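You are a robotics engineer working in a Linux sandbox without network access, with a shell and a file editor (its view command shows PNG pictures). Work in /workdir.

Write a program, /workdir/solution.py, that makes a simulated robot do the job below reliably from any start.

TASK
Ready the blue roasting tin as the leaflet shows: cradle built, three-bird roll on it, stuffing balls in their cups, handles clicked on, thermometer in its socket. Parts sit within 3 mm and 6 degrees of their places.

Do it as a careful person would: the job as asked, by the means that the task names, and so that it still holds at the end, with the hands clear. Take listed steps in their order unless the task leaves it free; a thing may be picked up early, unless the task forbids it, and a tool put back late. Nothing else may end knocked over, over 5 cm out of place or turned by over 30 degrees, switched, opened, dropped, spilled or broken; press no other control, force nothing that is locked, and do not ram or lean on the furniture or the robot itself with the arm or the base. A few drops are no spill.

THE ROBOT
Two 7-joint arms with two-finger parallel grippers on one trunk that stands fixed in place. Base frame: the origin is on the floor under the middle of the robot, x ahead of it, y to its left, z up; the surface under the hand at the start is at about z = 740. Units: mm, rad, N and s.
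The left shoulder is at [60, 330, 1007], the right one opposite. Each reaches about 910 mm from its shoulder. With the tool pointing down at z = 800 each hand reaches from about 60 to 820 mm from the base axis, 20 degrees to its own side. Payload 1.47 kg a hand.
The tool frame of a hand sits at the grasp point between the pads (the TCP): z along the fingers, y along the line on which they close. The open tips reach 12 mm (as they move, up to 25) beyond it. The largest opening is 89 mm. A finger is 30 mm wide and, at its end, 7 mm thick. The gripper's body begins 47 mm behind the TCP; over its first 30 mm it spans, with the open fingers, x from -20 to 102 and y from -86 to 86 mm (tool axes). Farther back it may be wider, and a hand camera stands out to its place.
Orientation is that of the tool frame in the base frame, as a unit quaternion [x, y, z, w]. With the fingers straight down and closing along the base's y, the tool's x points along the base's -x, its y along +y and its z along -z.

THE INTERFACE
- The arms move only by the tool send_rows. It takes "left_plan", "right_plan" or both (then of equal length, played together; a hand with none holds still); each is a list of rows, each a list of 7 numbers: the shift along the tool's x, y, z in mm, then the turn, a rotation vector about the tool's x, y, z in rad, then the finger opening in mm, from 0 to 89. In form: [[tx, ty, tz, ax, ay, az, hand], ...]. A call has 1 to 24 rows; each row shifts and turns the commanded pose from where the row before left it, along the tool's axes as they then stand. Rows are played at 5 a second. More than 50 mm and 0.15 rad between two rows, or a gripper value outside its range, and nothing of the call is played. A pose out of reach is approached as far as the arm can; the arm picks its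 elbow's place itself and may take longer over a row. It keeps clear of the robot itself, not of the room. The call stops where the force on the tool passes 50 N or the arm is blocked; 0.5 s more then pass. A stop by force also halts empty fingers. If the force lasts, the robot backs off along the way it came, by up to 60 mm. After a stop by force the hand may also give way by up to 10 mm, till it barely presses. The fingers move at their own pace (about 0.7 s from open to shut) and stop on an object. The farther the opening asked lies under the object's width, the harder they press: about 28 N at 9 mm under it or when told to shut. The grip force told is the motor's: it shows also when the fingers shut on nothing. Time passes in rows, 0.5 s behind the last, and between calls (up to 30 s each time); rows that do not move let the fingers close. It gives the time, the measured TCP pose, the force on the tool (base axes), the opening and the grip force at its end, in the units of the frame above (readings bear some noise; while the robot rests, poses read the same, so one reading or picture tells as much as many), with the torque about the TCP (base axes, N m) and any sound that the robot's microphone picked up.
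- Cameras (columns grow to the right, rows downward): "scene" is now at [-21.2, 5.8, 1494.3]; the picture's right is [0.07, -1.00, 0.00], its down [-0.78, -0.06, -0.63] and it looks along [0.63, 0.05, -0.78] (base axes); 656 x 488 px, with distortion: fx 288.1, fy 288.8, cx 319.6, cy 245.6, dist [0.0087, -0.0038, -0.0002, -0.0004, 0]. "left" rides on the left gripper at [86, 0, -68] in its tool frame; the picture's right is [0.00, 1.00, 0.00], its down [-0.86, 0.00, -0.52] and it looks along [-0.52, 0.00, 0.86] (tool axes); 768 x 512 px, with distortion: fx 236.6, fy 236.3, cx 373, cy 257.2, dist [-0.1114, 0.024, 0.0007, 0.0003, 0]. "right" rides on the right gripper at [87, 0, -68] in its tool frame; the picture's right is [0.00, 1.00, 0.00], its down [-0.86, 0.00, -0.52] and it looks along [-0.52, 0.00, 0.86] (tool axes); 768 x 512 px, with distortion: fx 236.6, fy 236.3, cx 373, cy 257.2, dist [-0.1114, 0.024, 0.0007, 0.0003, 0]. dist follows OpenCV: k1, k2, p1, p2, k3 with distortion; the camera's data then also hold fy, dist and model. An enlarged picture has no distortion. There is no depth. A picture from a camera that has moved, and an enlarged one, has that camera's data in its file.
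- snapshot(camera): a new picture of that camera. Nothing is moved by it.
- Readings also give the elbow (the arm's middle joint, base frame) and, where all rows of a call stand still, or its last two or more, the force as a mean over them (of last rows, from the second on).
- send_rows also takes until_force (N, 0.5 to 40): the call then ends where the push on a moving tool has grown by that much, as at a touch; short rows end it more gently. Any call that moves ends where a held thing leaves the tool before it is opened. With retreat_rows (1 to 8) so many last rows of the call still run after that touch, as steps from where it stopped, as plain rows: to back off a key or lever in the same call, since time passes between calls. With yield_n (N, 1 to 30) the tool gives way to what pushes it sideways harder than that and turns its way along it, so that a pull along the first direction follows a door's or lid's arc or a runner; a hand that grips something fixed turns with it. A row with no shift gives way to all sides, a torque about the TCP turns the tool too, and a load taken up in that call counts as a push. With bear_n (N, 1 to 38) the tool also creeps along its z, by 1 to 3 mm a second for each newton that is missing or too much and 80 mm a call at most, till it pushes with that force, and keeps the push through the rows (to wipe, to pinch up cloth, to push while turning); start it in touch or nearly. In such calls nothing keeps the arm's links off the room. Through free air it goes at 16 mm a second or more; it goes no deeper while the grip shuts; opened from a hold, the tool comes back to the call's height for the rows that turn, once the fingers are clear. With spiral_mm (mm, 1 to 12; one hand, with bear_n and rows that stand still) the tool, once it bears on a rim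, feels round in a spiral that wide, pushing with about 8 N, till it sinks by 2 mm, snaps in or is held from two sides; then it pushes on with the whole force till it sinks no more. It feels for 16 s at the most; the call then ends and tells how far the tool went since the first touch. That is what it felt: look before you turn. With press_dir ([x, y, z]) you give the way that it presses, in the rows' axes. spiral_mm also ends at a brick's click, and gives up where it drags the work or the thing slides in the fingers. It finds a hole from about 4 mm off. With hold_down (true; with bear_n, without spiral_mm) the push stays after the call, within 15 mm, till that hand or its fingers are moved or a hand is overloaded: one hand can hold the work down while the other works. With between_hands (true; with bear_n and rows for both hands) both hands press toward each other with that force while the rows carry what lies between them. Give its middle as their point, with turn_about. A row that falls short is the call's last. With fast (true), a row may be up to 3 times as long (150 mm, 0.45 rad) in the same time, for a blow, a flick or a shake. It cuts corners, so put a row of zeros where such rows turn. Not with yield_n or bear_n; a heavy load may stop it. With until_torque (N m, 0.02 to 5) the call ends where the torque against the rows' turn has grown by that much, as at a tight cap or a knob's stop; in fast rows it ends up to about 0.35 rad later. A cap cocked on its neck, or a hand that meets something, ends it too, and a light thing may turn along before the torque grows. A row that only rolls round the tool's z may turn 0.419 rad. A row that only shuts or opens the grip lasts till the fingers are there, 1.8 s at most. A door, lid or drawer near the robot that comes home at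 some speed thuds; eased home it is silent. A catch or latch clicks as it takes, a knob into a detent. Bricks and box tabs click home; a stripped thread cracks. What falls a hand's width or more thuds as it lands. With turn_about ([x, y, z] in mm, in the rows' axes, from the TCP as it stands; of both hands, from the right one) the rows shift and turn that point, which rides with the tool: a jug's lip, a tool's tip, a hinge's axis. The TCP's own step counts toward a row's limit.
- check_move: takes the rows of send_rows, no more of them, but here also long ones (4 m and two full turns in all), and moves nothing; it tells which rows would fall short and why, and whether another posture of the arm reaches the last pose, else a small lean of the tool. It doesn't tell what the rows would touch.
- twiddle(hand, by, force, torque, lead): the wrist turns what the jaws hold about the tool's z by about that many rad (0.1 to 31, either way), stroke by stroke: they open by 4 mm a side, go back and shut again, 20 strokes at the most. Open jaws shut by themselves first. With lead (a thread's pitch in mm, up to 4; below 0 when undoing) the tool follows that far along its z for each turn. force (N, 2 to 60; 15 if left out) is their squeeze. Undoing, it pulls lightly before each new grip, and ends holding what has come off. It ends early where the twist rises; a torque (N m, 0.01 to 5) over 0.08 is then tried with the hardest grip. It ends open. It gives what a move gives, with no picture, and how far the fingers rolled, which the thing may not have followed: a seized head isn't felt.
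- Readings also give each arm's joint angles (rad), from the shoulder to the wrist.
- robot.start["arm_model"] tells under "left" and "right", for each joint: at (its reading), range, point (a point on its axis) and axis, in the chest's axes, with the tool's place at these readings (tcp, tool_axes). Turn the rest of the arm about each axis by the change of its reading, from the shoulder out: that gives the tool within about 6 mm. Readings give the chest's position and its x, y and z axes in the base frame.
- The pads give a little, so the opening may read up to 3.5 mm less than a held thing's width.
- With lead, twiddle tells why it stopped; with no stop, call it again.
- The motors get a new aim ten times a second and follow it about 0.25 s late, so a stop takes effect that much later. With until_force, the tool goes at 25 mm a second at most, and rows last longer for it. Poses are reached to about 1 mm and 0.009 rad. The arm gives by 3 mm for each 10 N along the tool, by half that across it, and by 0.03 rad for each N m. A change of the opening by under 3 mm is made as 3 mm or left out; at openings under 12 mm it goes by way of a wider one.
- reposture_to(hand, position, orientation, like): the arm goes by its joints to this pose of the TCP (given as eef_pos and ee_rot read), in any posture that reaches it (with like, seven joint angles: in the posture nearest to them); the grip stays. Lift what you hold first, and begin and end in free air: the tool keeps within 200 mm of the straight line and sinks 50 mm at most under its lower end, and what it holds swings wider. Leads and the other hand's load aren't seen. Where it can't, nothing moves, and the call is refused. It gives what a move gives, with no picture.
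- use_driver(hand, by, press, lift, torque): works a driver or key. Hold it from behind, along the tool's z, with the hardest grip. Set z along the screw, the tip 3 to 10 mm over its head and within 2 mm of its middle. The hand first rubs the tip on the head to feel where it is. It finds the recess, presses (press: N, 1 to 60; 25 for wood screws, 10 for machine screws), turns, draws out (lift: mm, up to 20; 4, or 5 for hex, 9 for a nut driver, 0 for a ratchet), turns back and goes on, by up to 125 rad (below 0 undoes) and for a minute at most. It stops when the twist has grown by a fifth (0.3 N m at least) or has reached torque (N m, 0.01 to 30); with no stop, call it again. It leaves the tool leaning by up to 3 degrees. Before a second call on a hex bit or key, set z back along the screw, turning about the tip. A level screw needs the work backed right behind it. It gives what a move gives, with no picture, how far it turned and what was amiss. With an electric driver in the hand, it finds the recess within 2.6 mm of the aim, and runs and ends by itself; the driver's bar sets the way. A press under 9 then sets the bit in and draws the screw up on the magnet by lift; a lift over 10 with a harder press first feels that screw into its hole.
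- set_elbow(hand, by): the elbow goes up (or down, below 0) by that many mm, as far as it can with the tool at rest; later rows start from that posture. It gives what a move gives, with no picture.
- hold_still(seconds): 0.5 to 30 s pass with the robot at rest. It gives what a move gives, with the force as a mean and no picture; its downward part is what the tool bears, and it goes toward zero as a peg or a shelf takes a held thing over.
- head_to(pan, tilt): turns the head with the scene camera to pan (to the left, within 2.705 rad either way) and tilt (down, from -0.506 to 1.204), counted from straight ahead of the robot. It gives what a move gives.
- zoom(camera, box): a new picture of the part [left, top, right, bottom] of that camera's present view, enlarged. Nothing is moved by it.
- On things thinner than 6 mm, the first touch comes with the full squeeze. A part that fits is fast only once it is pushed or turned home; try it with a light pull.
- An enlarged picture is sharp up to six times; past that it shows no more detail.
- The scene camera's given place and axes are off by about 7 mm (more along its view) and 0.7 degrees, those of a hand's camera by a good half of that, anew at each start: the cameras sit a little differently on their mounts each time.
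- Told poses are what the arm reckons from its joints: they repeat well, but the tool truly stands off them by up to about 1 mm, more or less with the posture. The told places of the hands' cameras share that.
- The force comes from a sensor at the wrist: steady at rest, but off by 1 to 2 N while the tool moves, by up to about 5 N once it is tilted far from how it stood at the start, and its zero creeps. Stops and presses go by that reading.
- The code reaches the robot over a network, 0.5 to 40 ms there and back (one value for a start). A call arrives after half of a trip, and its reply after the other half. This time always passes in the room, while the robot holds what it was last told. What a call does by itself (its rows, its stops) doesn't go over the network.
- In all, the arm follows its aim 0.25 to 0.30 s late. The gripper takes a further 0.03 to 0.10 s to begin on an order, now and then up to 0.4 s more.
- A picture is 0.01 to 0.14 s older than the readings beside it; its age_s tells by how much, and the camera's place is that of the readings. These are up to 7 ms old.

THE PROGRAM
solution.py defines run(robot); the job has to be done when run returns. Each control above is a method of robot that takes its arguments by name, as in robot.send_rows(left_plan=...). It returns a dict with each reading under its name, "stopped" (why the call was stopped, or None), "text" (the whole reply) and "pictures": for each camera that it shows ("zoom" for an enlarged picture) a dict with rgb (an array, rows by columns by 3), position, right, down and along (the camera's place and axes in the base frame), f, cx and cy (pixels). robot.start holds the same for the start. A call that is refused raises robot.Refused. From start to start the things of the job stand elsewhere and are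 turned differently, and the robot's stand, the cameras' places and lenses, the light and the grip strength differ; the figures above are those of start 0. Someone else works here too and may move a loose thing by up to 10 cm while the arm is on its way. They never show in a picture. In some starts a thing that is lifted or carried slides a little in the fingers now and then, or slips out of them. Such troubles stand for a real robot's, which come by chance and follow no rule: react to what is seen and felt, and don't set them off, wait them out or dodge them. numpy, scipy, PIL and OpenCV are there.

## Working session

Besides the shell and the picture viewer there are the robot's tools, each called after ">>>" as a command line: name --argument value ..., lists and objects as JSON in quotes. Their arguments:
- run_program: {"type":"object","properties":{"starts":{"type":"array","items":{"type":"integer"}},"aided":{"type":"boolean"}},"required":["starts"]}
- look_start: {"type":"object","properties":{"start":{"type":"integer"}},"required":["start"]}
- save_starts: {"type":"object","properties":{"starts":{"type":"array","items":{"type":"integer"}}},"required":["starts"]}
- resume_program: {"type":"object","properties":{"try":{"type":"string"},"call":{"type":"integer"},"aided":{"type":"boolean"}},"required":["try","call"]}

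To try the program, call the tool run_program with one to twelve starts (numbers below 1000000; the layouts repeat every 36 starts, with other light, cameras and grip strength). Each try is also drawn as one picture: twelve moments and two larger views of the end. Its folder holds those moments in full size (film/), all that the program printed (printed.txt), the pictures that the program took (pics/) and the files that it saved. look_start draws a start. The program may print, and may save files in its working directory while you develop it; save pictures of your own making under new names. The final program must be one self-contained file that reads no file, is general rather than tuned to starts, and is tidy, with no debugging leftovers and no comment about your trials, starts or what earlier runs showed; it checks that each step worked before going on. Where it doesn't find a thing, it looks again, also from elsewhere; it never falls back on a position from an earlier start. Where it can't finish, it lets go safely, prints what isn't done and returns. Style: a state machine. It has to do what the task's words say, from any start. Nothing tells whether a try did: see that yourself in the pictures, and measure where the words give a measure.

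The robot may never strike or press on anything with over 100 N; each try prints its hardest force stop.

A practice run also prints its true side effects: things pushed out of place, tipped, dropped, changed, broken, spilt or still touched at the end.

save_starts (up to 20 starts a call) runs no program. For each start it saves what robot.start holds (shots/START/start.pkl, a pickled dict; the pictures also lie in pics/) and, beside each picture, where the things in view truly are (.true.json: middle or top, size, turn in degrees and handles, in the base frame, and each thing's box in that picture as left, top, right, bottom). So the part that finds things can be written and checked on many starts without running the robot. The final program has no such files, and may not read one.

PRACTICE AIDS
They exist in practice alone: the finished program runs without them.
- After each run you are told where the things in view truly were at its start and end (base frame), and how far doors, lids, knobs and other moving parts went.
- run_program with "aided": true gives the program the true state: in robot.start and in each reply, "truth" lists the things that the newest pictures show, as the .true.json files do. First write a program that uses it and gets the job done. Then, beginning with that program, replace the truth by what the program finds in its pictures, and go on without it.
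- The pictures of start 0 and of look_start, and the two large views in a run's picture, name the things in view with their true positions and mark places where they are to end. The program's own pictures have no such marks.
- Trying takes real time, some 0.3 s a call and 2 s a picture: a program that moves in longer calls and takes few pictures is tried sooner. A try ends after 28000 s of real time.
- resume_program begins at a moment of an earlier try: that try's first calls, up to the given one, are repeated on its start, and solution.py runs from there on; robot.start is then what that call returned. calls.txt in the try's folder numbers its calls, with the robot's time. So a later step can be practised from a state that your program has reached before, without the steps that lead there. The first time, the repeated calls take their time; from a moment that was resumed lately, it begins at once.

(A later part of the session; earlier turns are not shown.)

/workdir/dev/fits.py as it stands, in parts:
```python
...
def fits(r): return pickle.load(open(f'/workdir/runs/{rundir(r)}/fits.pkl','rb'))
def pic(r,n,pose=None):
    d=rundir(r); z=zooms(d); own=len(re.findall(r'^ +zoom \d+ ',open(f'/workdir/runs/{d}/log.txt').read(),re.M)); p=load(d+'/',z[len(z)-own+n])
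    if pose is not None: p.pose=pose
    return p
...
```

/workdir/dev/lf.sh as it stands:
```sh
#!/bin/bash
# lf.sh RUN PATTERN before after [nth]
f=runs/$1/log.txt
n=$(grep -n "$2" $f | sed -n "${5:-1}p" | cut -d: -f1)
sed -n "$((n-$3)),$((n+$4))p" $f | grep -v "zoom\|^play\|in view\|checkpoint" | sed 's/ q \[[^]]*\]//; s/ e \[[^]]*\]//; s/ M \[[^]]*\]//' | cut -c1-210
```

```bash
cd /workdir && dev/lf.sh 075_start178 "PUT BACK" 60 60
```

```text
== GRASP
    r t 558.1 [ 680.01 -189.32  816.45] F [0.1 0.2 0.2] gap 69.8 0.1  
  fit roll (679.6 -188.9 772.5 yaw 90.0 z 0.000 0.003 1.000) moved [ 0.07 -0.11 -0.    0.   -0.   -0.12] proof 0.61
    r t 561.1 [ 679.71 -189.52  784.95] F [-0.1  0.1  0.1] gap 69.8 0.0  
    r t 563.1 [ 679.71 -188.82  783.05] F [1.2 1.1 0.1] gap 47.9 2.5 stopped in row 1 (right hand): the held thing left the tool; the commanded pose is now the measured one 
    r t 564.7 [ 679.11 -188.82  783.25] F [ 0.3  0.1 -2.9] gap 43.9 2.5  
    r t 566.1 [ 680.01 -188.82  783.95] F [-0.3  0.  -1.3] gap 44.3 2.2 stopped in row 1 (right hand): the held thing left the tool; the commanded pose is now the measured one 
    r t 566.9 [ 680.01 -188.82  783.85] F [ 0.3  0.1 -0.4] gap 44.3 2.8  
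    r t 568.1 [ 680.01 -188.82  783.85] F [ 0.  -0.1  0.2] gap 49.3 1.9  
    r t 569.7 [ 680.21 -188.82  784.35] F [0.2 0.1 0.7] gap 43.2 3.5  
    r t 570.5 [ 680.21 -188.82  784.35] F [0.3 0.1 0.9] gap 43.2 3.9  
    r t 571.5 [ 680.01 -189.02  784.05] F [ 0.9  0.1 -0.1] gap 47.9 1.8  
    r t 573.0 [ 679.91 -188.92  784.05] F [0.1 0.1 0.3] gap 42.8 3.9  
    r t 573.9 [ 679.91 -188.92  784.05] F [0.2 0.2 0.2] gap 42.8 3.6  
    r t 574.6 [ 680.01 -189.02  783.95] F [-0.1  0.2 -0.2] gap 46.8 2.4  
    r t 576.4 [ 680.11 -189.02  782.85] F [0.9 0.2 0.2] gap 43.2 2.3 stopped in row 1 (right hand): the held thing left the tool; the commanded pose is now the measured one 
    r t 577.7 [ 680.11 -189.02  782.95] F [-0.3  0.3  0.1] gap 43.6 5.4 stopped in row 1 (right hand): the held thing left the tool; the commanded pose is now the measured one 
    r t 578.5 [ 680.11 -189.02  782.95] F [-0.4  0.   0.2] gap 42.5 2.4  
    r t 579.3 [ 680.11 -189.02  782.95] F [-0.4 -0.1  0.1] gap 42.5 2.4  
    r t 580.6 [ 680.11 -189.12  782.95] F [0.1 0.  0.2] gap 46.1 2.0  
    r t 582.1 [ 680.41 -189.02  782.75] F [-0.2  0.1  0.2] gap 43.2 2.3 stopped in row 1 (right hand): the held thing left the tool; the commanded pose is now the measured one 
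    r t 583.2 [ 680.31 -189.12  782.65] F [0.3 0.2 0.5] gap 42.5 5.7 stopped in row 1 (right hand): the held thing left the tool; the commanded pose is now the measured one 
    r t 584.3 [ 680.41 -189.12  782.55] F [0.2 0.3 0.1] gap 42.1 3.8 stopped in row 1 (right hand): the held thing left the tool; the commanded pose is now the measured one 
    r t 585.1 [ 680.41 -189.12  782.65] F [0.1 0.1 0.4] gap 40.3 2.5  
    r t 585.9 [ 680.41 -189.12  782.65] F [-0.1  0.1  0.5] gap 40.3 2.7  
    r t 587.2 [ 680.41 -189.22  782.55] F [-0.5  0.1  0.8] gap 44.3 3.5  
held [ 0.27 -0.89 -2.07  0.    0.15  0.19]
  fit squashed roll (680.0 -189.8 772.0 yaw 90.4 z 0.001 -0.000 1.000) moved [-0.92  0.43 -0.43  0.   -0.11  0.18] proof 0.69
  in hand [-0.68 -0.44 -1.64  0.    0.26  0.01]
== LIFT
    r t 588.4 [ 680.71 -188.92  804.55] F [-0.1  0.   0.3] gap 44.3 0.0 stopped in row 3 (right hand): the held thing left the tool; the commanded pose is now the measured one 
    r t 589.2 [ 680.41 -189.02  804.15] F [-0.4  0.   0.1] gap 44.3 0.5  
PUT BACK
    r t 590.3 [ 680.31 -188.82  803.45] F [-0.7  0.1  0.1] gap 44.3 0.0 stopped in row 3 (right hand): the force on the tool changed by as much as was asked; the  
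== RELEASE
    r t 591.3 [ 680.31 -188.72  803.55] F [-0.1  0.2  0. ] gap 61.6 0.0  
    r t 592.9 [ 680.51 -189.02  828.75] F [-0.1  0.1  0.2] gap 61.6 0.1  
    r t 594.7 [ 680.61 -188.92  873.95] F [-0.2  0.1  0.3] gap 61.6 0.0  
== CHOOSE
move right roll (679.5 -188.9 784.6 yaw 90.1 z -0.000 -0.003 -1.000) -> (515.7 86.7 815.5 yaw 3.8 z 0.000 -0.000 -1.000) True
== AIM
    r t 596.6 [ 724.81 -188.52  855.55] F [-0.2  0.   0.2] gap 70.6 0.0  
    r t 598.5 [ 680.21 -188.92  855.45] F [0.  0.2 0.1] gap 70.6 0.0  
  fit roll (674.7 -188.9 773.3 yaw 90.6 z -0.000 0.020 1.000) moved [ 0.1   4.84  0.77 -0.    0.95  0.45] proof 0.37
  fit roll (674.6 -190.7 771.6 yaw 90.5 z -0.000 0.035 0.999) moved [-1.67  4.94 -0.88 -0.    1.8   0.38] proof 0.38
  fit roll (674.4 -162.6 771.6 yaw 90.7 z -0.000 0.007 1.000) moved [26.35  5.03 -0.82 -0.    0.24  0.52] proof 0.29
  fit roll (674.4 -164.2 771.7 yaw 90.9 z -0.000 0.054 0.999) moved [24.78  5.05 -0.75 -0.    2.92  0.76] proof 0.3
  fit roll (674.8 -214.8 774.5 yaw 90.2 z 0.000 0.002 1.000) moved [-25.79   4.77   1.98   0.    -0.06   0.02] proof 0.25
  fit roll (675.0 -212.1 774.3 yaw 89.8 z -0.000 -0.062 0.998) moved [-23.11   4.58   1.77  -0.    -3.76  -0.38] proof 0.25
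  fit roll (674.3 -134.8 772.4 yaw 90.6 z 0.000 0.002 1.000) moved [54.22  5.11  0.03  0.   -0.08  0.46] proof 0.27
  fit roll (673.7 -139.6 768.5 yaw 91.7 z -0.002 0.142 0.990) moved [49.4   5.73 -3.85 -0.    8.    1.59] proof 0.26
  fit roll (674.8 -243.0 774.4 yaw 90.0 z 0.000 0.008 1.000) moved [-54.06   4.81   1.71   0.     0.3   -0.15] proof 0.19
  fit roll (674.9 -243.4 774.6 yaw 90.0 z -0.000 0.017 1.000) moved [-54.37   4.8    1.91   0.     0.78  -0.14] proof 0.19
== GRASP
    r t 602.6 [ 675.31 -188.11  817.55] F [-0.3  0.1  0.4] gap 70.6 0.0  
  fit roll (683.2 -188.9 773.3 yaw 93.9 z -0.000 0.020 1.000) moved [-0.12 -8.56  0.   -0.    0.    3.27] proof 0.32
    r t 604.6 [ 675.11 -187.11  855.45] F [-0.2  0.3  0.1] gap 70.6 0.1  
SETBACK the roll isn't where it was
== RECOVER
    r t 607.0 [ 674.71 -187.81  895.45] F [0.  0.1 0. ] gap 70.6 0.0  
== CHOOSE
== SEARCH
    r t 608.8 [ 682.43 -147.72  933.55] F [-0.1  0.1  0. ] gap 88.6 0.1  
    r t 611.1 [ 697.06 -162.05  933.15] F [-0.1  0.2  0.2] gap 88.6 0.0  
    r t 613.5 [ 714.78 -178.49  933.65] F [-0.3  0.1  0. ] gap 88.6 0.1  
    r t 615.9 [ 708.47 -198.44  933.35] F [-0.1  0.2  0. ] gap 88.6 0.1  
    r t 618.3 [ 700.74 -221.07  933.65] F [-0.1  0.3  0.1] gap 88.6 0.0  
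searching [ 674.69 -188.89  740.  ] [114, 115, 116]
  fit ball (596.1 -234.4 759.2 yaw 0.0 z 0.000 0.000 1.000) moved [-0.34  0.42 -0.13  0.    0.    0.  ] proof 1.0
```

```bash
cd /workdir && cat dev/rollgrips.py; for r in 146 155 163 167 144 145 147 149 150 151 153; do echo "--- $r"; n=$(grep -n "fit squashed roll" runs/075_start$r/log.txt | head -1 | cut -d: -f1); sed -n "$((n-26)),$((n))p" runs/075_start$r/log.txt | grep -v "zoom\|^play\|in view\|checkpoint" | sed 's/ q \[[^]]*\]//; s/ e \[[^]]*\]//; s/ M \[[^]]*\]//' | tac | sed '/fit roll/q' | tac | cut -c1-130; done
```

```text
import glob,re,sys,numpy as np
for f in sorted(sum((glob.glob(f'/workdir/runs/{a}_*/log.txt') for a in sys.argv[1:]),[])):
    L=open(f).read().split('\n'); kind=None; i=0; st=None; rec=None
    for i,l in enumerate(L):
        m=re.match(r'move (\w+) (\w+) \((\S+) (\S+) (\S+) yaw (\S+) z (\S+) (\S+) (\S+)\)',l)
        if m: kind=m.group(2); mv=m
        if l.startswith('== '): st=l[3:]
        if kind!='roll': continue
        if l=='== GRASP': rec=[]; head='%s %s (%.0f,%.0f) lean %2.0f'%(f.split('/')[3].replace('_start','s'),mv.group(1)[0],float(mv.group(3)),float(mv.group(4)),np.degrees(np.arccos(min(1,-float(mv.group(9))))))
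        m=re.search(r'F \[(.*?)\].*gap (\S+) (\S+) q \[.*?\](.*)',l)
        if m and rec is not None:
            F=np.array(m.group(1).split(),float); g=float(m.group(2))
            if st=='GRASP' and g>60: F0=F
            if g<56: rec.append('%s%.1f/%s'%(st[0],g,m.group(3))+('[%.1f %.1f]'%(np.linalg.norm((F-F0)[:2]),(F-F0)[2]) if st=='GRASP' and len(rec)==0 else '')+('!' if 'left the tool' in m.group(4) else ''))
        if l.startswith('placed roll') and rec is not None:
            z=[x for x in L[i-2:i] if 'fit roll' in x]; zz=re.search(r'\(\S+ \S+ (\S+) ',z[-1]).group(1) if z else '-'
            print(head,' '.join(rec[:3]+rec[-1:]),'z',zz); rec=None
--- 146
  fit roll (629.7 -239.9 772.3 yaw 89.9 z 0.000 0.015 1.000) moved [-0.37 -0.28  0.    0.   -0.   -0.06] proof 0.72
    r t 482.9 [ 629.23 -238.87  784.9 ] F [-0.1 -0.2  0. ] gap 69.9 0.1  
    r t 484.1 [ 629.33 -238.57  785.6 ] F [-0.9 -0.5  2.2] gap 46.7 7.2  
    r t 484.8 [ 629.33 -238.57  785.6 ] F [-0.9 -0.3  2.5] gap 46.7 6.3  
held [-0.77  0.05  1.21  0.17  0.1   0.23]
  fit squashed roll (629.0 -240.0 771.7 yaw 89.8 z 0.002 0.013 1.000) moved [-0.56  0.15 -0.48  0.   -0.06 -0.03] proof 0.76
--- 155
  fit roll (729.5 -190.5 772.1 yaw 90.0 z 0.000 0.013 1.000) moved [ 0.32  0.28 -0.   -0.   -0.    0.14] proof 0.7
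    r t 516.2 [ 729.71 -190.79  784.17] F [0.3 0.6 0.4] gap 70.1 0.0  
    r t 517.7 [ 729.91 -190.79  785.77] F [-0.3  0.4  2.8] gap 46.8 6.5  
    r t 518.5 [ 729.91 -190.79  785.77] F [-0.3  0.5  2.8] gap 46.8 5.6  
held [ 0.18 -0.15  1.57 -0.08 -0.02  0.09]
  fit squashed roll (730.0 -191.1 771.7 yaw 90.1 z -0.003 0.003 1.000) moved [-0.42  0.07 -0.31  0.   -0.5   0.24] proof 0.8
--- 163
  fit roll (729.4 -140.6 774.6 yaw 90.1 z -0.000 -0.006 1.000) moved [-0.33 -0.25 -0.    0.   -0.    0.  ] proof 0.73
    l t 664.0 [ 724.15 -136.42  787.29] F [0.9 0.4 0.1] gap 70.3 0.0  
    l t 665.2 [ 725.05 -136.22  788.19] F [0.4 1.6 2.4] gap 47.7 7.9  
    l t 666.0 [ 724.95 -136.22  787.89] F [1.  1.4 2.6] gap 47.4 7.3  
held [-0.84  0.64  0.86  0.07 -0.13  0.02]
  fit squashed roll (729.0 -140.4 772.4 yaw -90.1 z -0.342 -0.004 0.940) moved [ 0.25 -1.44 -2.07  0.   -0.22 -0.18] proof 0.7
--- 167
  fit roll (629.1 -189.8 771.7 yaw 89.9 z 0.000 0.016 1.000) moved [-0.25 -0.19 -0.   -0.   -0.   -0.28] proof 0.66
    r t 532.2 [ 628.02 -189.24  783.68] F [ 0.1 -0.2  0.3] gap 70.7 0.1  
    r t 533.7 [ 629.12 -189.24  784.98] F [-0.6 -0.5  2.7] gap 46.2 6.3  
    r t 534.5 [ 629.12 -189.24  784.98] F [-0.6 -0.7  2.7] gap 46.2 6.6  
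held [-0.13 -0.26  1.17  0.08 -0.2  -0.05]
  fit squashed roll (629.2 -190.0 771.7 yaw 90.3 z -0.000 -0.001 1.000) moved [-0.3   0.05 -0.18 -0.   -1.09  0.01] proof 0.72
--- 144
  fit roll (735.0 -253.8 771.9 yaw 90.2 z 0.000 0.008 1.000) moved [ 0.07  0.08  0.    0.   -0.   -0.06] proof 0.66
    r t 534.2 [ 735.21 -254.18  784.39] F [ 0.  -0.2  0.3] gap 70.0 0.0  
    r t 535.9 [ 735.51 -253.68  785.69] F [-0.5  0.   2.3] gap 46.8 6.2  
    r t 536.7 [ 735.51 -253.68  785.69] F [-0.1  0.1  2.5] gap 46.8 6.0  
held [-0.09 -0.47  1.69 -0.16  0.03  0.08]
  fit squashed roll (735.7 -254.5 771.6 yaw 90.5 z -0.002 -0.001 1.000) moved [-0.83 -0.15 -0.04 -0.   -0.4   0.31] proof 0.79
--- 145
  fit roll (629.3 -140.5 773.1 yaw 90.5 z 0.000 -0.017 1.000) moved [-0.14  0.02  0.    0.    0.    0.05] proof 0.68
    l t 601.1 [ 626.33 -140.54  784.65] F [0.4 0.2 0.4] gap 70.8 0.1  
    l t 602.8 [ 626.33 -141.14  785.45] F [ 2.5 -0.1  1.6] gap 46.8 7.1  
    l t 603.5 [ 626.23 -141.14  785.35] F [3.  0.5 2.2] gap 46.8 7.0  
held [-0.51  0.22  0.49 -0.35 -0.12 -0.1 ]
  fit squashed roll (629.2 -140.0 770.9 yaw -89.7 z -0.260 -0.008 0.966) moved [-0.36 -0.93 -2.08 -0.   -0.57 -0.09] proof 0.72
--- 147
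  fit roll (629.6 -140.0 771.8 yaw 90.6 z 0.000 -0.016 1.000) moved [-0.16  0.48  0.    0.    0.    0.09] proof 0.69
    l t 511.2 [ 628.09 -139.8   784.39] F [-0.2  0.3 -0.4] gap 70.8 0.1  
    l t 512.1 [ 628.19 -140.2   784.59] F [-0.4  0.2  1.2] gap 47.6 6.7  
    l t 512.9 [ 628.19 -140.3   784.39] F [0.1 0.  1.4] gap 47.3 6.9  
held [-0.24  1.42  0.53  0.14  0.08  0.18]
  fit squashed roll (631.0 -139.9 771.1 yaw -89.8 z -0.258 0.001 0.966) moved [-0.05 -0.59 -0.78  0.   -0.99 -0.01] proof 0.77
--- 149
  fit roll (632.3 -244.1 772.7 yaw 90.2 z 0.000 0.020 1.000) moved [ 0.34  0.24  0.    0.   -0.   -0.09] proof 0.61
    r t 574.0 [ 631.73 -245.15  784.62] F [0.5 0.2 0.5] gap 69.8 0.0  
    r t 575.2 [ 632.53 -243.25  786.31] F [-0.3  1.4  3.1] gap 47.2 5.5  
    r t 575.9 [ 632.53 -243.25  786.41] F [-0.2  1.6  3.1] gap 47.2 5.5  
held [-0.9   0.05  1.61  0.16  0.16 -0.12]
  fit squashed roll (632.8 -244.8 772.0 yaw 90.5 z 0.002 -0.001 1.000) moved [-0.24 -0.29 -0.86  0.   -1.31  0.13] proof 0.78
--- 150
  fit roll (701.2 -186.8 771.9 yaw 88.4 z 0.000 0.014 1.000) moved [-0.09 -0.38 -0.   -0.   -0.   -0.14] proof 0.68
    r t 627.9 [ 700.31 -185.99  784.46] F [-0.6  0.5  0.2] gap 70.0 0.0  
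    r t 629.1 [ 700.61 -186.09  785.86] F [0.1 0.5 2.5] gap 47.2 5.3  
    r t 629.8 [ 700.61 -186.09  785.86] F [0.1 0.2 2.7] gap 47.6 5.5  
held [-0.44  0.22  1.83 -0.07 -0.25  0.17]
  fit squashed roll (700.5 -187.5 772.1 yaw 88.6 z -0.000 0.005 1.000) moved [-0.76 -0.    0.2   0.   -0.49  0.14] proof 0.79
--- 151
  fit roll (679.5 -90.5 772.2 yaw 90.7 z 0.000 -0.014 1.000) moved [-0.61  0.2   0.    0.   -0.    0.12] proof 0.63
    l t 595.9 [676.87 -89.4  782.73] F [ 0.3 -0.3  0. ] gap 69.9 0.1  
    l t 596.8 [677.37 -89.6  783.93] F [-0.2  0.1  2.1] gap 48.1 6.7  
    l t 597.6 [677.37 -89.6  783.73] F [-0.2  0.1  1.9] gap 48.1 6.3  
held [ 0.47  0.78 -0.39 -0.03  0.07  0.22]
  fit squashed roll (680.2 -89.7 770.9 yaw -89.5 z -0.260 -0.001 0.965) moved [-0.13 -0.59 -1.49  0.   -0.91  0.08] proof 0.75
--- 153
  fit roll (679.3 -239.2 773.2 yaw 90.1 z 0.000 0.020 1.000) moved [ 0.55 -0.01  0.   -0.    0.   -0.14] proof 0.69
    r t 617.1 [ 678.57 -239.2   785.5 ] F [-0.2  0.1 -0.5] gap 69.9 0.1  
    r t 618.3 [ 679.67 -239.3   786.8 ] F [1.4 0.  1.6] gap 47.3 6.5  
    r t 619.0 [ 679.57 -239.3   786.8 ] F [ 1.9 -0.1  2. ] gap 47.3 6.4  
held [-0.12 -0.26  1.45  0.16 -0.02 -0.08]
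  fit squashed roll (679.9 -240.1 773.0 yaw 90.2 z -0.001 0.004 1.000) moved [-0.48 -0.18 -0.17 -0.   -0.89 -0.02] proof 0.77
```

```bash
cd /workdir && cat dev/x_rollexp.py; grep -n "Text\|text" src/15_dev.py; grep -n -A12 "zoom 10[0-9] " runs/075_start178/log.txt | grep "zoom\|^==" | head -30
```

```text
def run(robot):
    job = Job(robot); job.start(); job.calibrate(); job.survey()
    world = job.world
    rng = np.random.default_rng(int(abs(robot.start["left_eef_pos"][0]) * 10))
    deep = DEEP(robot)
    thing = next(t for t in world.loose if t.kind is ROLL)
    h = next(x for x in job.hands if x.name == "right"); job.use(h)
    def rd(): return "%.1f/%.1f%s" % (h.gap, h.squeeze, "!" if h.stopped else "")
    def poses(T, tilt, depth):
        c = [flat(*T[:3, 3], yaw_of(T) + k) @ turn(X, 180 + s * tilt) @ shift(0, 0, depth - fingertips(46.5)) for k in (0, 180) for s in (1, -1)]
        return min(c, key=lambda P: strain(h.side, P) + strain(h.side, backed(P)) + strain(h.side, raised(P, 60)))
    def sight(tilt):
        h.opening = 70.5
        hover = backed(poses(thing.pose, tilt, 9))
        pictures = job.look(round_about(thing, 22), job.beside(hover, (0, 45, 0)), hover)
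        T = world.fit(pictures, thing, level_span(thing.pose, 14, 6, 3, 1), level_span(thing.pose, 40, 12, 3, 1))
        if T is not None: thing.pose = flat(*T[:2, 3], 772.0, yaw_of(T))
        return T is not None
    weak, results = 0, []
    for block in range(BLOCKS):
        tilt = 0 if deep else (20, 0, 20)[block % 3]
        if not sight(tilt): print("lost"); break
        h.go(backed(poses(thing.pose, tilt, 9), 32))
        for k in range(6):
            mode, depth = TRIAL(deep, rng)
            pick = poses(thing.pose @ twist([rng.normal(0, .7), rng.normal(0, .4), 0, 0, 0, rng.normal(0, .3)]), tilt, depth + rng.normal(0, .5))
            h.go(pick, 40); F0 = h.force; z0 = h.pose[2, 3]
            if mode == "A":
                h.open_to(45)
            else:
                gaps = {"B": (57, 54, 51, 48, 45), "C": (45, 45), "D": (60, 60, 60, 45, 45)}[mode]
                rises = {"B": (.4, .4, .4, .4, .4), "C": (1, 1), "D": (.05, .05, .05, .05, .05)}[mode]
                h.opening = 45.0
                h.note(robot.send_rows(right_plan=[[0, 0, -r, 0, 0, 0, g] for g, r in zip(gaps, rises)]))
                h.aim = backed(h.aim, sum(rises)) if not h.stopped else h.pose
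            out = [rd()]; h.play([h.aim]); out.append(rd()); Fz = (h.force - F0)[2]; steady = h.squeeze
            low = h.aim
            ok = h.go(raised(low, 25), 60); out.append(rd())
            dropped = h.squeeze < 0.5
            h.go(raised(low, -1), 40); out.append(rd())
            h.open_to(70.5)
            results.append("%s d%.0f t%d %s Fz %.1f" % (mode, depth, tilt, " ".join(out), Fz))
            weak = weak + 1 if steady < 4.2 else 0
            if dropped or weak > 1: break
        h.go(backed(h.aim, 60))
        if weak > 1: results.append("DENTED"); break
    open("trials.txt", "w").write("\n".join(results) + "\n")
    print(len(results), "trials", "deep" if deep else "old depth", results[-1])
BLOCKS = 7
def DEEP(robot): return int(abs(robot.start["left_eef_pos"][0]) * 10) % 2 == 0
def TRIAL(deep, rng): return (rng.choice(["B", "C"]), 14) if deep else (rng.choice(["A", "B", "C"]), rng.choice([7, 9.4]))
8:    extra = [l for l in r["text"].split("\n") if not l.startswith(("left_", "right_", "t:", "chest", "head pan", "left joints al", "right joints al", "stopped in"))]  #dev
846:    zoom 100 [51, 0, 708, 438]
858:    zoom 101 [152, 0, 728, 384]
860:    zoom 102 [51, 0, 708, 438]
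890:    zoom 103 [182, 0, 734, 367]
893:    zoom 104 [95, 0, 645, 367]
904:    zoom 105 [60, 0, 584, 349]
907:    zoom 106 [119, 52, 615, 383]
936:    zoom 107 [16, 80, 485, 392]
939:    zoom 108 [139, 87, 596, 392]
953:    zoom 109 [118, 101, 611, 429]
```

```bash
cd /workdir && python3 dev/fits.py 075_start178 560 3 102x 103x 104x 105x 106x 107x; n=$(grep -n "fit squashed roll" runs/075_start144/log.txt | head -1 | cut -d: -f1); sed -n "$((n)),$((n+45))p" runs/075_start144/log.txt | grep " t " | sed 's/ q \[[^]]*\]//; s/ e \[[^]]*\]//' | cut -c1-150; grep -i "roll\|broken" runs/075_start178/printed.txt | head; cat runs/074_start*/trials.txt | awk '{print $1,$2,$3}' | sort | uniq -c
```

```text
    r t 538.6 [ 735.61 -254.58  834.39] F [-0.2 -0.4 -4.2] M [ 0.07 -0.04  0.  ] gap 46.4 5.2  
    r t 544.5 [664.89  59.42 870.5 ] F [-0.4 -0.6 -3.4] M [ 0.1  -0.06  0.01] gap 46.4 5.7  
    r t 545.4 [664.89  59.32 866.3 ] F [-0.4 -0.5 -4.1] M [ 0.07 -0.05  0.  ] gap 46.4 5.0  
    r t 547.5 [664.79  58.92 823.7 ] F [-0.2 -0.2 -4. ] M [ 0.03 -0.04  0.  ] gap 46.4 5.2  
    r t 548.5 [664.79  60.22 823.3 ] F [-0.2 -0.4 -3.9] M [ 0.06 -0.03  0.01] gap 46.4 5.2  
    r t 549.4 [664.79  59.02 824.  ] F [-0.1 -0.2 -4. ] M [ 0.04 -0.03  0.  ] gap 46.4 5.5  
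    r t 550.4 [664.79  60.02 823.7 ] F [-0.4 -0.4 -4. ] M [ 0.06 -0.07  0.  ] gap 46.4 5.8  
    r t 551.4 [664.79  59.92 823.7 ] F [-0.3 -0.3 -4. ] M [ 0.04 -0.05  0.  ] gap 46.4 5.8  
    r t 555.1 [663.89  59.82 815.1 ] F [-0.3 -0.2 -2.2] M [-0.03 -0.05  0.02] gap 46.4 5.6  
    r t 556.1 [663.99  59.92 814.3 ] F [ 0.  -0.2  0. ] M [ 0.04 -0.01 -0.01] gap 61.6 0.1  
    r t 557.6 [662.19  59.72 839.2 ] F [-0.3 -0.5 -0.2] M [ 0.06 -0.06  0.01] gap 61.6 0.1  
put back roll
setback in GRASP the roll isn't where it was
setback in CHOOSE a roll is not in sight
setback in LIFT the roll has slipped out of the fingers
LOST roll [ 686. -190.  877.] 416
setback in CHOOSE a roll is not in sight
setback in LIFT the roll has slipped out of the fingers
LOST roll [ 690. -191.  875.] 477
setback in CHOOSE a roll is not in sight
Stopped because a roll is not in sight. Not in place: 1 x roll, 8 x ball, 2 x handle, 1 x thermometer
      8 A d7 t0
     17 A d7 t20
      9 A d9 t0
     17 A d9 t20
     48 B d14 t0
      8 B d7 t0
     13 B d7 t20
      4 B d9 t0
     21 B d9 t20
     50 C d14 t0
      7 C d7 t0
     23 C d7 t20
     10 C d9 t0
     17 C d9 t20
      4 DENTED  
```

View /workdir/m1.png

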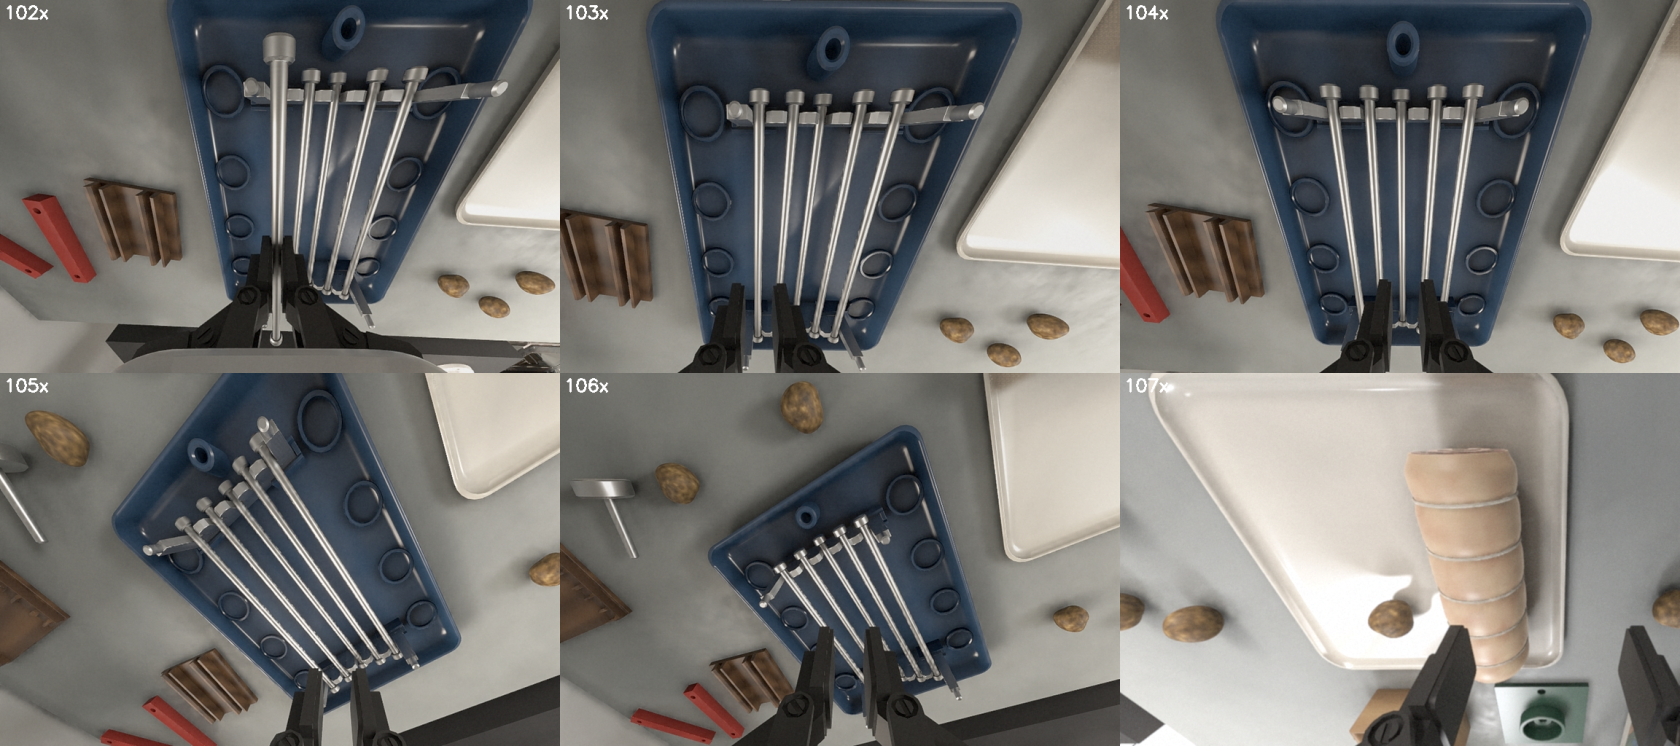

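```bash
cd /workdir && python3 dev/fits.py 075_start178 760 2 109x 110x 112x 113x; python3 - <<'EOF'
import sys; sys.path.insert(0,'/workdir/dev')
from fits import *
a=np.array(Image.open('m1.png'))
ims=[]
for r in ('075_start144','075_start155'):
    f=[f for f in fits(r) if f[0]=='squashed roll'][0]
    ims.append(cv2.resize(pic(r,f[1][0]).rgb,(760,506)))
Image.fromarray(np.vstack([a,np.hstack(ims)])).save('m1.png')
EOF
```

```text
(no output)
```

View /workdir/m1.png

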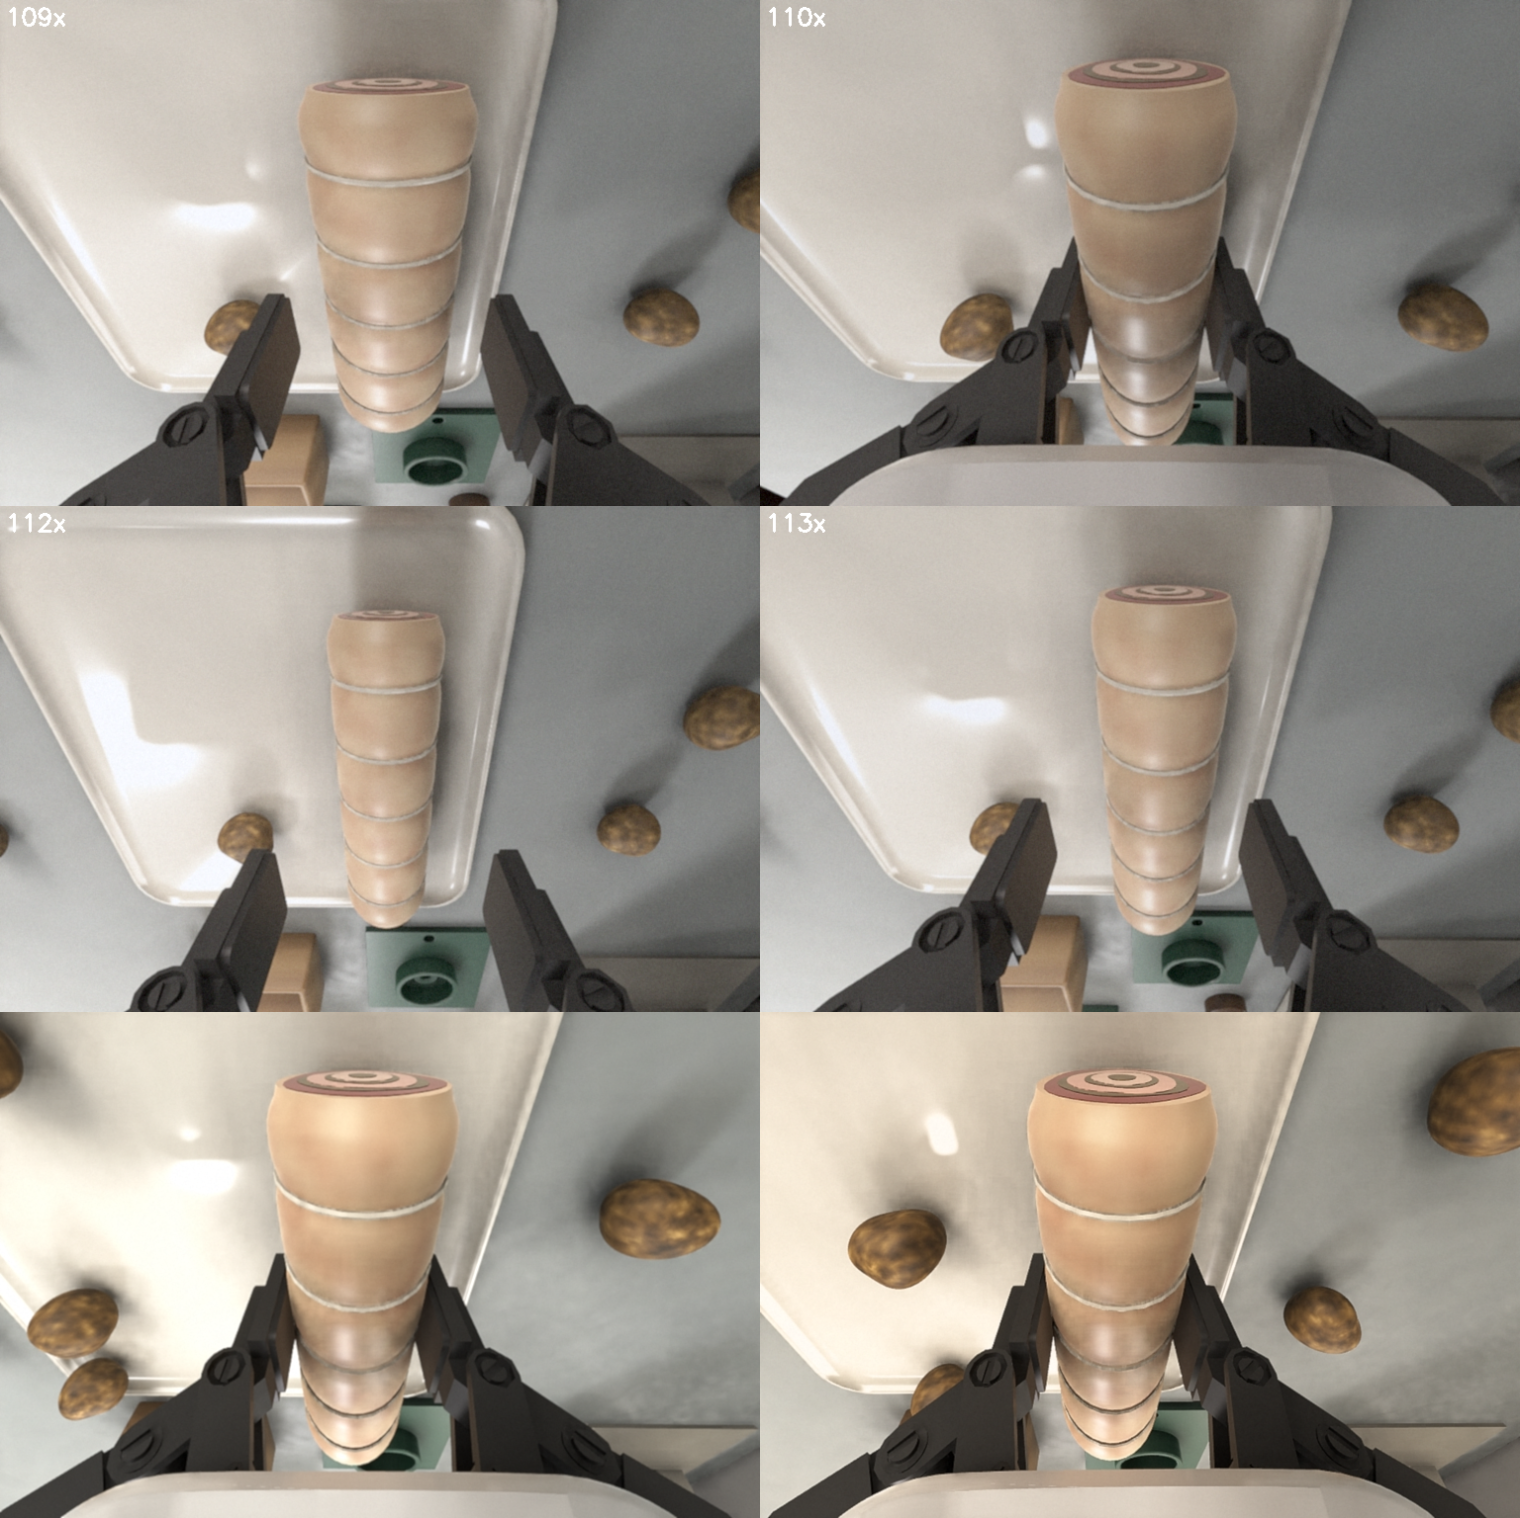

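```bash
cd /workdir && for d in runs/074_start*; do echo "--- $d $(wc -l < $d/trials.txt 2>/dev/null)"; grep -n '!\|DENTED' $d/trials.txt | head -7; done 2>/dev/null; python3 dev/rollgrips.py 040 042 053 060 064 073 075 | cut -c1-130
```

```text
--- runs/074_start12 42
--- runs/074_start13 4
1:B d14 t0 46.1/1.2 46.3/4.7! 45.6/2.9 46.1/3.4 Fz 1.7
4:DENTED
--- runs/074_start15 29
25:B d7 t0 41.6/14.7 48.7/5.7! 45.6/2.5! 46.4/5.0 Fz -0.1
27:B d7 t0 46.4/4.2! 46.4/3.9 46.0/1.8! 47.2/6.1 Fz 1.7
29:DENTED
--- runs/074_start2 7
4:B d14 t0 46.3/4.5! 46.3/4.8 46.3/4.7 46.3/4.8 Fz -0.1
5:B d14 t0 45.2/0.3 46.0/3.6! 46.0/3.7 46.0/3.3! Fz -0.1
6:B d14 t0 45.2/3.8 45.2/3.5 45.2/3.5! 45.2/3.9 Fz -0.3
7:DENTED
--- runs/074_start20 42
--- runs/074_start22 
--- runs/074_start28 42
--- runs/074_start33 
--- runs/074_start34 
--- runs/074_start4 42
--- runs/074_start5 6
1:B d14 t0 47.2/0.5 48.5/7.8! 45.2/3.5! 46.0/5.8 Fz 0.1
3:B d14 t0 46.0/6.4! 45.2/5.6! 45.2/2.7! 46.0/5.0 Fz -0.2
4:B d14 t0 43.5/3.9 43.5/3.9 43.5/3.7! 44.0/4.6 Fz -1.4
5:C d14 t0 45.5/2.5 45.5/1.5 46.0/3.4 45.5/4.3! Fz -2.3
6:DENTED
--- runs/074_start8 42
040s0 r (734,-253) lean  0 G47.2/5.1[0.4 2.1] G47.2/5.9 L46.8/5.0 S46.8/4.9 z 804.7
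040s1 l (625,-142) lean 15 G47.6/7.0[1.0 3.2] G47.6/7.0 L47.3/6.0 S47.3/6.0 z 801.7
040s11 r (730,-191) lean  0 G47.1/5.5[0.7 2.6] G47.1/5.3 L46.7/5.3 S47.1/4.8 z 804.1
040s12 r (629,-238) lean  0 G47.2/5.7[0.9 2.4] G47.2/5.9 L46.8/4.8 S46.8/4.7 z 801.8
040s16 l (676,-138) lean 18 G47.1/7.1[0.5 2.1] G47.1/7.1 L46.8/6.6 S46.8/6.4 z 802.2
040s17 l (626,-140) lean 10 G47.5/6.8[0.9 1.9] G47.5/6.5 L47.3/5.9 S47.3/5.7 z 801.4
040s2 r (633,-241) lean  0 G46.8/6.0[0.9 2.2] G46.8/6.3 L46.3/5.5 S46.3/5.8 z 802.4
040s5 r (635,-244) lean  0 G47.2/7.1[1.5 2.6] G46.8/6.3 L46.8/6.1 S46.8/5.0 z 804.8
040s7 l (676,-89) lean 15 G47.2/7.3[0.3 1.9] G47.2/7.7 L46.8/6.6 S46.8/5.9 z 804.5
040s7 l (549,174) lean  0 G46.4/6.9[0.3 0.2] G46.4/7.1 L46.4/5.7 S46.4/6.3 z 801.3
040s9 r (679,-240) lean  0 G47.3/5.4[0.3 2.3] G47.6/5.8 L47.3/5.0 S47.3/5.3 z 804.3
042s10 r (631,-187) lean  5 G47.2/6.1[0.2 2.7] G47.2/6.0 L47.2/5.7 S47.2/6.2 z 801.8
042s13 r (632,-242) lean  0 G46.8/6.6[2.0 2.1] G46.8/7.2 L46.3/5.2 S46.3/5.3 z 804.5
042s15 r (630,-189) lean  0 G47.7/6.3[0.9 2.7] G47.7/5.7 L47.2/5.2 S47.2/5.2 z 804.3
042s3 l (625,-140) lean 10 G47.6/6.6[1.1 1.5] G47.6/5.9 L47.3/5.3 S47.3/5.9 z 801.1
042s4 r (633,-245) lean  0 G47.2/6.0[0.4 2.3] G47.2/6.4 L46.8/5.5 S47.2/4.7 z 801.7
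042s6 r (700,-177) lean  9 G47.2/6.2[1.5 2.3] G47.2/5.5 L46.8/4.8 S46.8/5.1 z 803.7
042s8 r (680,-240) lean  0 G47.1/5.5[0.3 2.7] G47.1/6.1 L46.7/4.7 S46.7/5.6 z 804.4
053s18 l (630,-90) lean  5 G47.9/7.4[0.9 3.0] G47.6/5.7 L47.3/5.6 S47.3/5.0 z 804.3
053s19 l (724,-135) lean 28 G47.5/6.7[1.0 1.7] G47.5/6.5 L46.8/6.0 S46.8/6.2 z 803.4
053s20 r (631,-249) lean  0 G47.1/5.8[0.8 1.7] G47.1/4.9 L46.7/5.2 S46.7/5.3 z 803.4
053s22 r (634,-190) lean  0 G47.2/6.1[0.3 2.6] G47.2/5.2 L47.2/4.6 S47.2/5.0 z 802.9
053s23 r (630,-189) lean  0 G47.3/6.3[0.2 2.3] G46.9/7.2 L46.4/5.7 S46.4/6.0 z 802.9
053s24 l (614,-140) lean 10 G47.5/6.6[0.2 2.0] G46.9/6.5 G46.9/6.4 S46.9/5.9 z 803.8
053s25 r (729,-243) lean  0 G47.2/5.9[0.1 2.3] G47.2/6.2 L46.7/5.5 S46.7/5.4 z 805.0
053s26 l (677,-140) lean 18 G47.5/6.6[0.2 1.6] G47.5/6.2 L47.3/5.2 S47.3/6.0 z 802.8
053s26 l (615,158) lean  0 G47.3/4.9[0.3 0.5] G47.3/4.9 L47.3/5.1 S47.3/4.7 z 801.5
060s27 l (627,-136) lean 10 G47.7/6.8[0.6 1.7] G47.7/7.2 L47.2/6.0 S47.2/6.1 z 804.4
060s28 r (632,-243) lean  0 G47.2/5.7[0.5 1.4] G47.2/5.6 L46.8/4.9 S46.8/5.0 z 803.7
060s29 r (678,-237) lean  0 G47.3/6.2[0.1 1.7] G47.3/5.6 L46.8/5.0 S46.8/5.1 z 804.4
060s30 r (750,-236) lean 10 G47.2/6.3[1.4 2.9] G47.2/6.3 L46.8/5.0 S46.8/5.3 z 804.4
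060s31 l (676,-90) lean 15 G48.0/6.3[0.3 1.8] G48.0/6.2 L47.6/5.5 S47.2/5.0 z 802.6
060s32 l (640,-104) lean 11 G47.6/6.6[0.3 2.0] G47.6/6.8 L47.2/6.1 S47.2/5.9 z 802.4
060s32 l (340,299) lean  5 G47.2/6.3[1.5 3.1] G47.2/5.8 L47.2/5.3 S46.9/4.9 z 801.2
060s33 r (630,-190) lean  0 G46.8/5.6[0.6 2.5] G46.8/5.7 L46.8/5.0 S46.8/5.5 z 803.8
060s34 r (679,-189) lean  0 G47.4/6.0[0.1 2.8] G47.4/6.1 L46.6/5.1 S46.6/5.5 z 801.6
060s35 l (689,-79) lean 15 G46.8/8.6[1.8 2.1] G46.5/7.6 L46.0/5.7 S46.0/5.9! z 800.9
060s35 l (545,227) lean  0 G46.8/4.6[0.4 0.7] G46.8/4.6 L46.5/4.1 S46.8/4.1 z 801.1
060s35 l (322,180) lean 11 G45.2/8.8[0.7 3.7] G46.0/2.6! G46.0/2.2 S41.5/4.9 z 798.8
064s36 r (735,-254) lean  0 G47.1/5.7[0.7 2.3] G47.1/5.1 L46.7/5.4 S46.7/5.5 z 804.0
064s37 l (625,-135) lean 10 G46.8/8.1[1.6 2.6] G46.8/8.4 L46.4/6.1 S46.4/6.4 z 800.8
064s40 r (629,-240) lean  0 G46.0/7.7[0.6 2.2] G46.4/6.8 L46.4/5.8 S46.4/6.3 z 803.1
064s49 r (628,-240) lean  0 G46.9/5.9[0.6 2.8] G46.9/6.5 L46.5/6.4 S46.5/5.7 z 801.4
064s56 r (635,-254) lean  0 G46.9/6.3[0.6 2.4] G46.9/6.7 L46.5/6.0 S46.5/5.8 z 804.1
064s59 r (630,-190) lean  0 G47.3/6.2[0.4 2.4] G47.3/5.2 L46.7/4.7 S46.7/5.6 z 801.8
064s64 r (630,-240) lean  0 G47.3/6.2[0.5 2.1] G46.7/6.8 L46.4/5.4 S46.4/5.1 z 803.2
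064s69 r (630,-190) lean  0 G47.6/6.3[0.3 2.1] G47.6/5.5 L47.2/3.9 S47.2/5.6 z 804.2
064s70 r (680,-189) lean  0 G47.2/6.0[0.4 2.2] G47.2/6.2 L46.8/4.4 S46.8/4.9 z 801.5
064s71 l (702,-82) lean 17 G46.4/4.9[0.2 0.4] G46.4/3.8 G48.8/12.2 S44.9/4.2! z 799.5
073s107 l (691,-87) lean 20 G48.0/7.4[1.1 2.3] G46.8/7.6 G46.8/7.7 S46.3/5.3 z 801.0
073s108 r (735,-254) lean  0 G46.4/5.8[0.2 0.2] G46.4/6.3 L46.4/6.0 S46.4/5.8 z 805.2
073s110 r (629,-240) lean  0 G46.1/4.1[0.5 2.0] G45.5/2.6 G45.5/3.9! S43.2/5.4 z 798.8
073s112 r (633,-239) lean  0 G47.1/5.9[0.6 2.4] G47.1/5.7 L46.7/4.9 S46.7/5.4 z 801.8
073s114 r (699,-187) lean  0 G47.2/5.9[0.6 2.4] G47.2/5.6 L46.8/4.7 S46.8/5.5 z 803.7
073s119 l (695,118) lean  9 G47.2/6.6[0.5 2.4] G47.2/6.7 L46.8/5.0 S46.8/4.9 z 795.0
073s121 r (631,-239) lean  0 G47.2/6.2[0.7 2.7] G47.2/5.6 L46.9/4.6 S46.9/4.9 z 804.0
073s127 l (725,-136) lean 28 G46.8/6.9[1.9 0.7] G46.8/6.7 L46.3/5.8 S46.3/6.2 z 804.3
073s131 r (630,-187) lean  0 G47.2/6.5[1.1 2.7] G46.7/6.3 L46.4/5.7 S46.4/5.3 z 801.6
073s136 r (634,-243) lean  0 G47.2/5.8[0.4 2.3] G47.2/5.4 L46.8/5.1 S46.8/5.2 z 803.0
073s141 r (629,-188) lean  0 G46.4/6.4[0.4 2.8] G46.8/6.2 L46.4/5.8 S46.4/5.5 z 803.3
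073s142 r (680,-188) lean  0 G40.7/14.7[0.2 2.8] G47.3/2.6! G44.9/3.1 S42.5/4.0 z 802.9
075s144 r (734,-249) lean  0 G46.8/6.2[0.5 2.0] G46.8/6.0 L46.4/5.2 S46.4/5.6 z 804.7
075s145 l (626,-140) lean 15 G46.8/7.1[2.1 1.2] G46.8/7.0 L46.8/6.1 S46.8/5.6 z 802.8
075s146 r (629,-239) lean  0 G46.7/7.2[0.9 2.2] G46.7/6.3 L46.4/5.6 S46.4/5.3 z 802.5
075s147 l (626,-138) lean 15 G47.6/6.7[0.2 1.6] G47.3/6.9 L47.3/6.0 S46.8/5.6 z 802.5
075s149 r (632,-239) lean  0 G47.2/5.5[1.4 2.6] G47.2/5.5 L47.2/4.7 S47.2/4.8 z 804.1
075s150 r (701,-188) lean  0 G47.2/5.3[0.7 2.3] G47.6/5.5 L47.2/4.7 S47.2/4.9 z 802.8
075s151 l (676,-88) lean 15 G48.1/6.7[0.6 2.1] G48.1/6.3 L47.6/5.4 S47.6/5.1 z 801.7
075s153 r (680,-241) lean  0 G47.3/6.5[1.6 2.1] G47.3/6.4 L46.7/5.3 S46.7/5.5 z 804.0
075s155 r (731,-191) lean  0 G46.8/6.5[0.6 2.4] G46.8/5.6 L46.3/5.6 S46.3/5.5 z 804.1
075s163 l (725,-135) lean 28 G47.7/7.9[1.3 2.3] G47.4/7.3 L46.6/6.1 S46.6/5.6 z 804.5
075s167 r (629,-191) lean  0 G46.2/6.3[0.8 2.4] G46.2/6.6 L46.2/5.9 S46.2/6.0 z 802.9
075s167 l (417,124) lean  0 G46.2/6.0[0.3 0.2] G46.2/6.5 L46.2/5.4 S46.2/6.1 z 802.9
```

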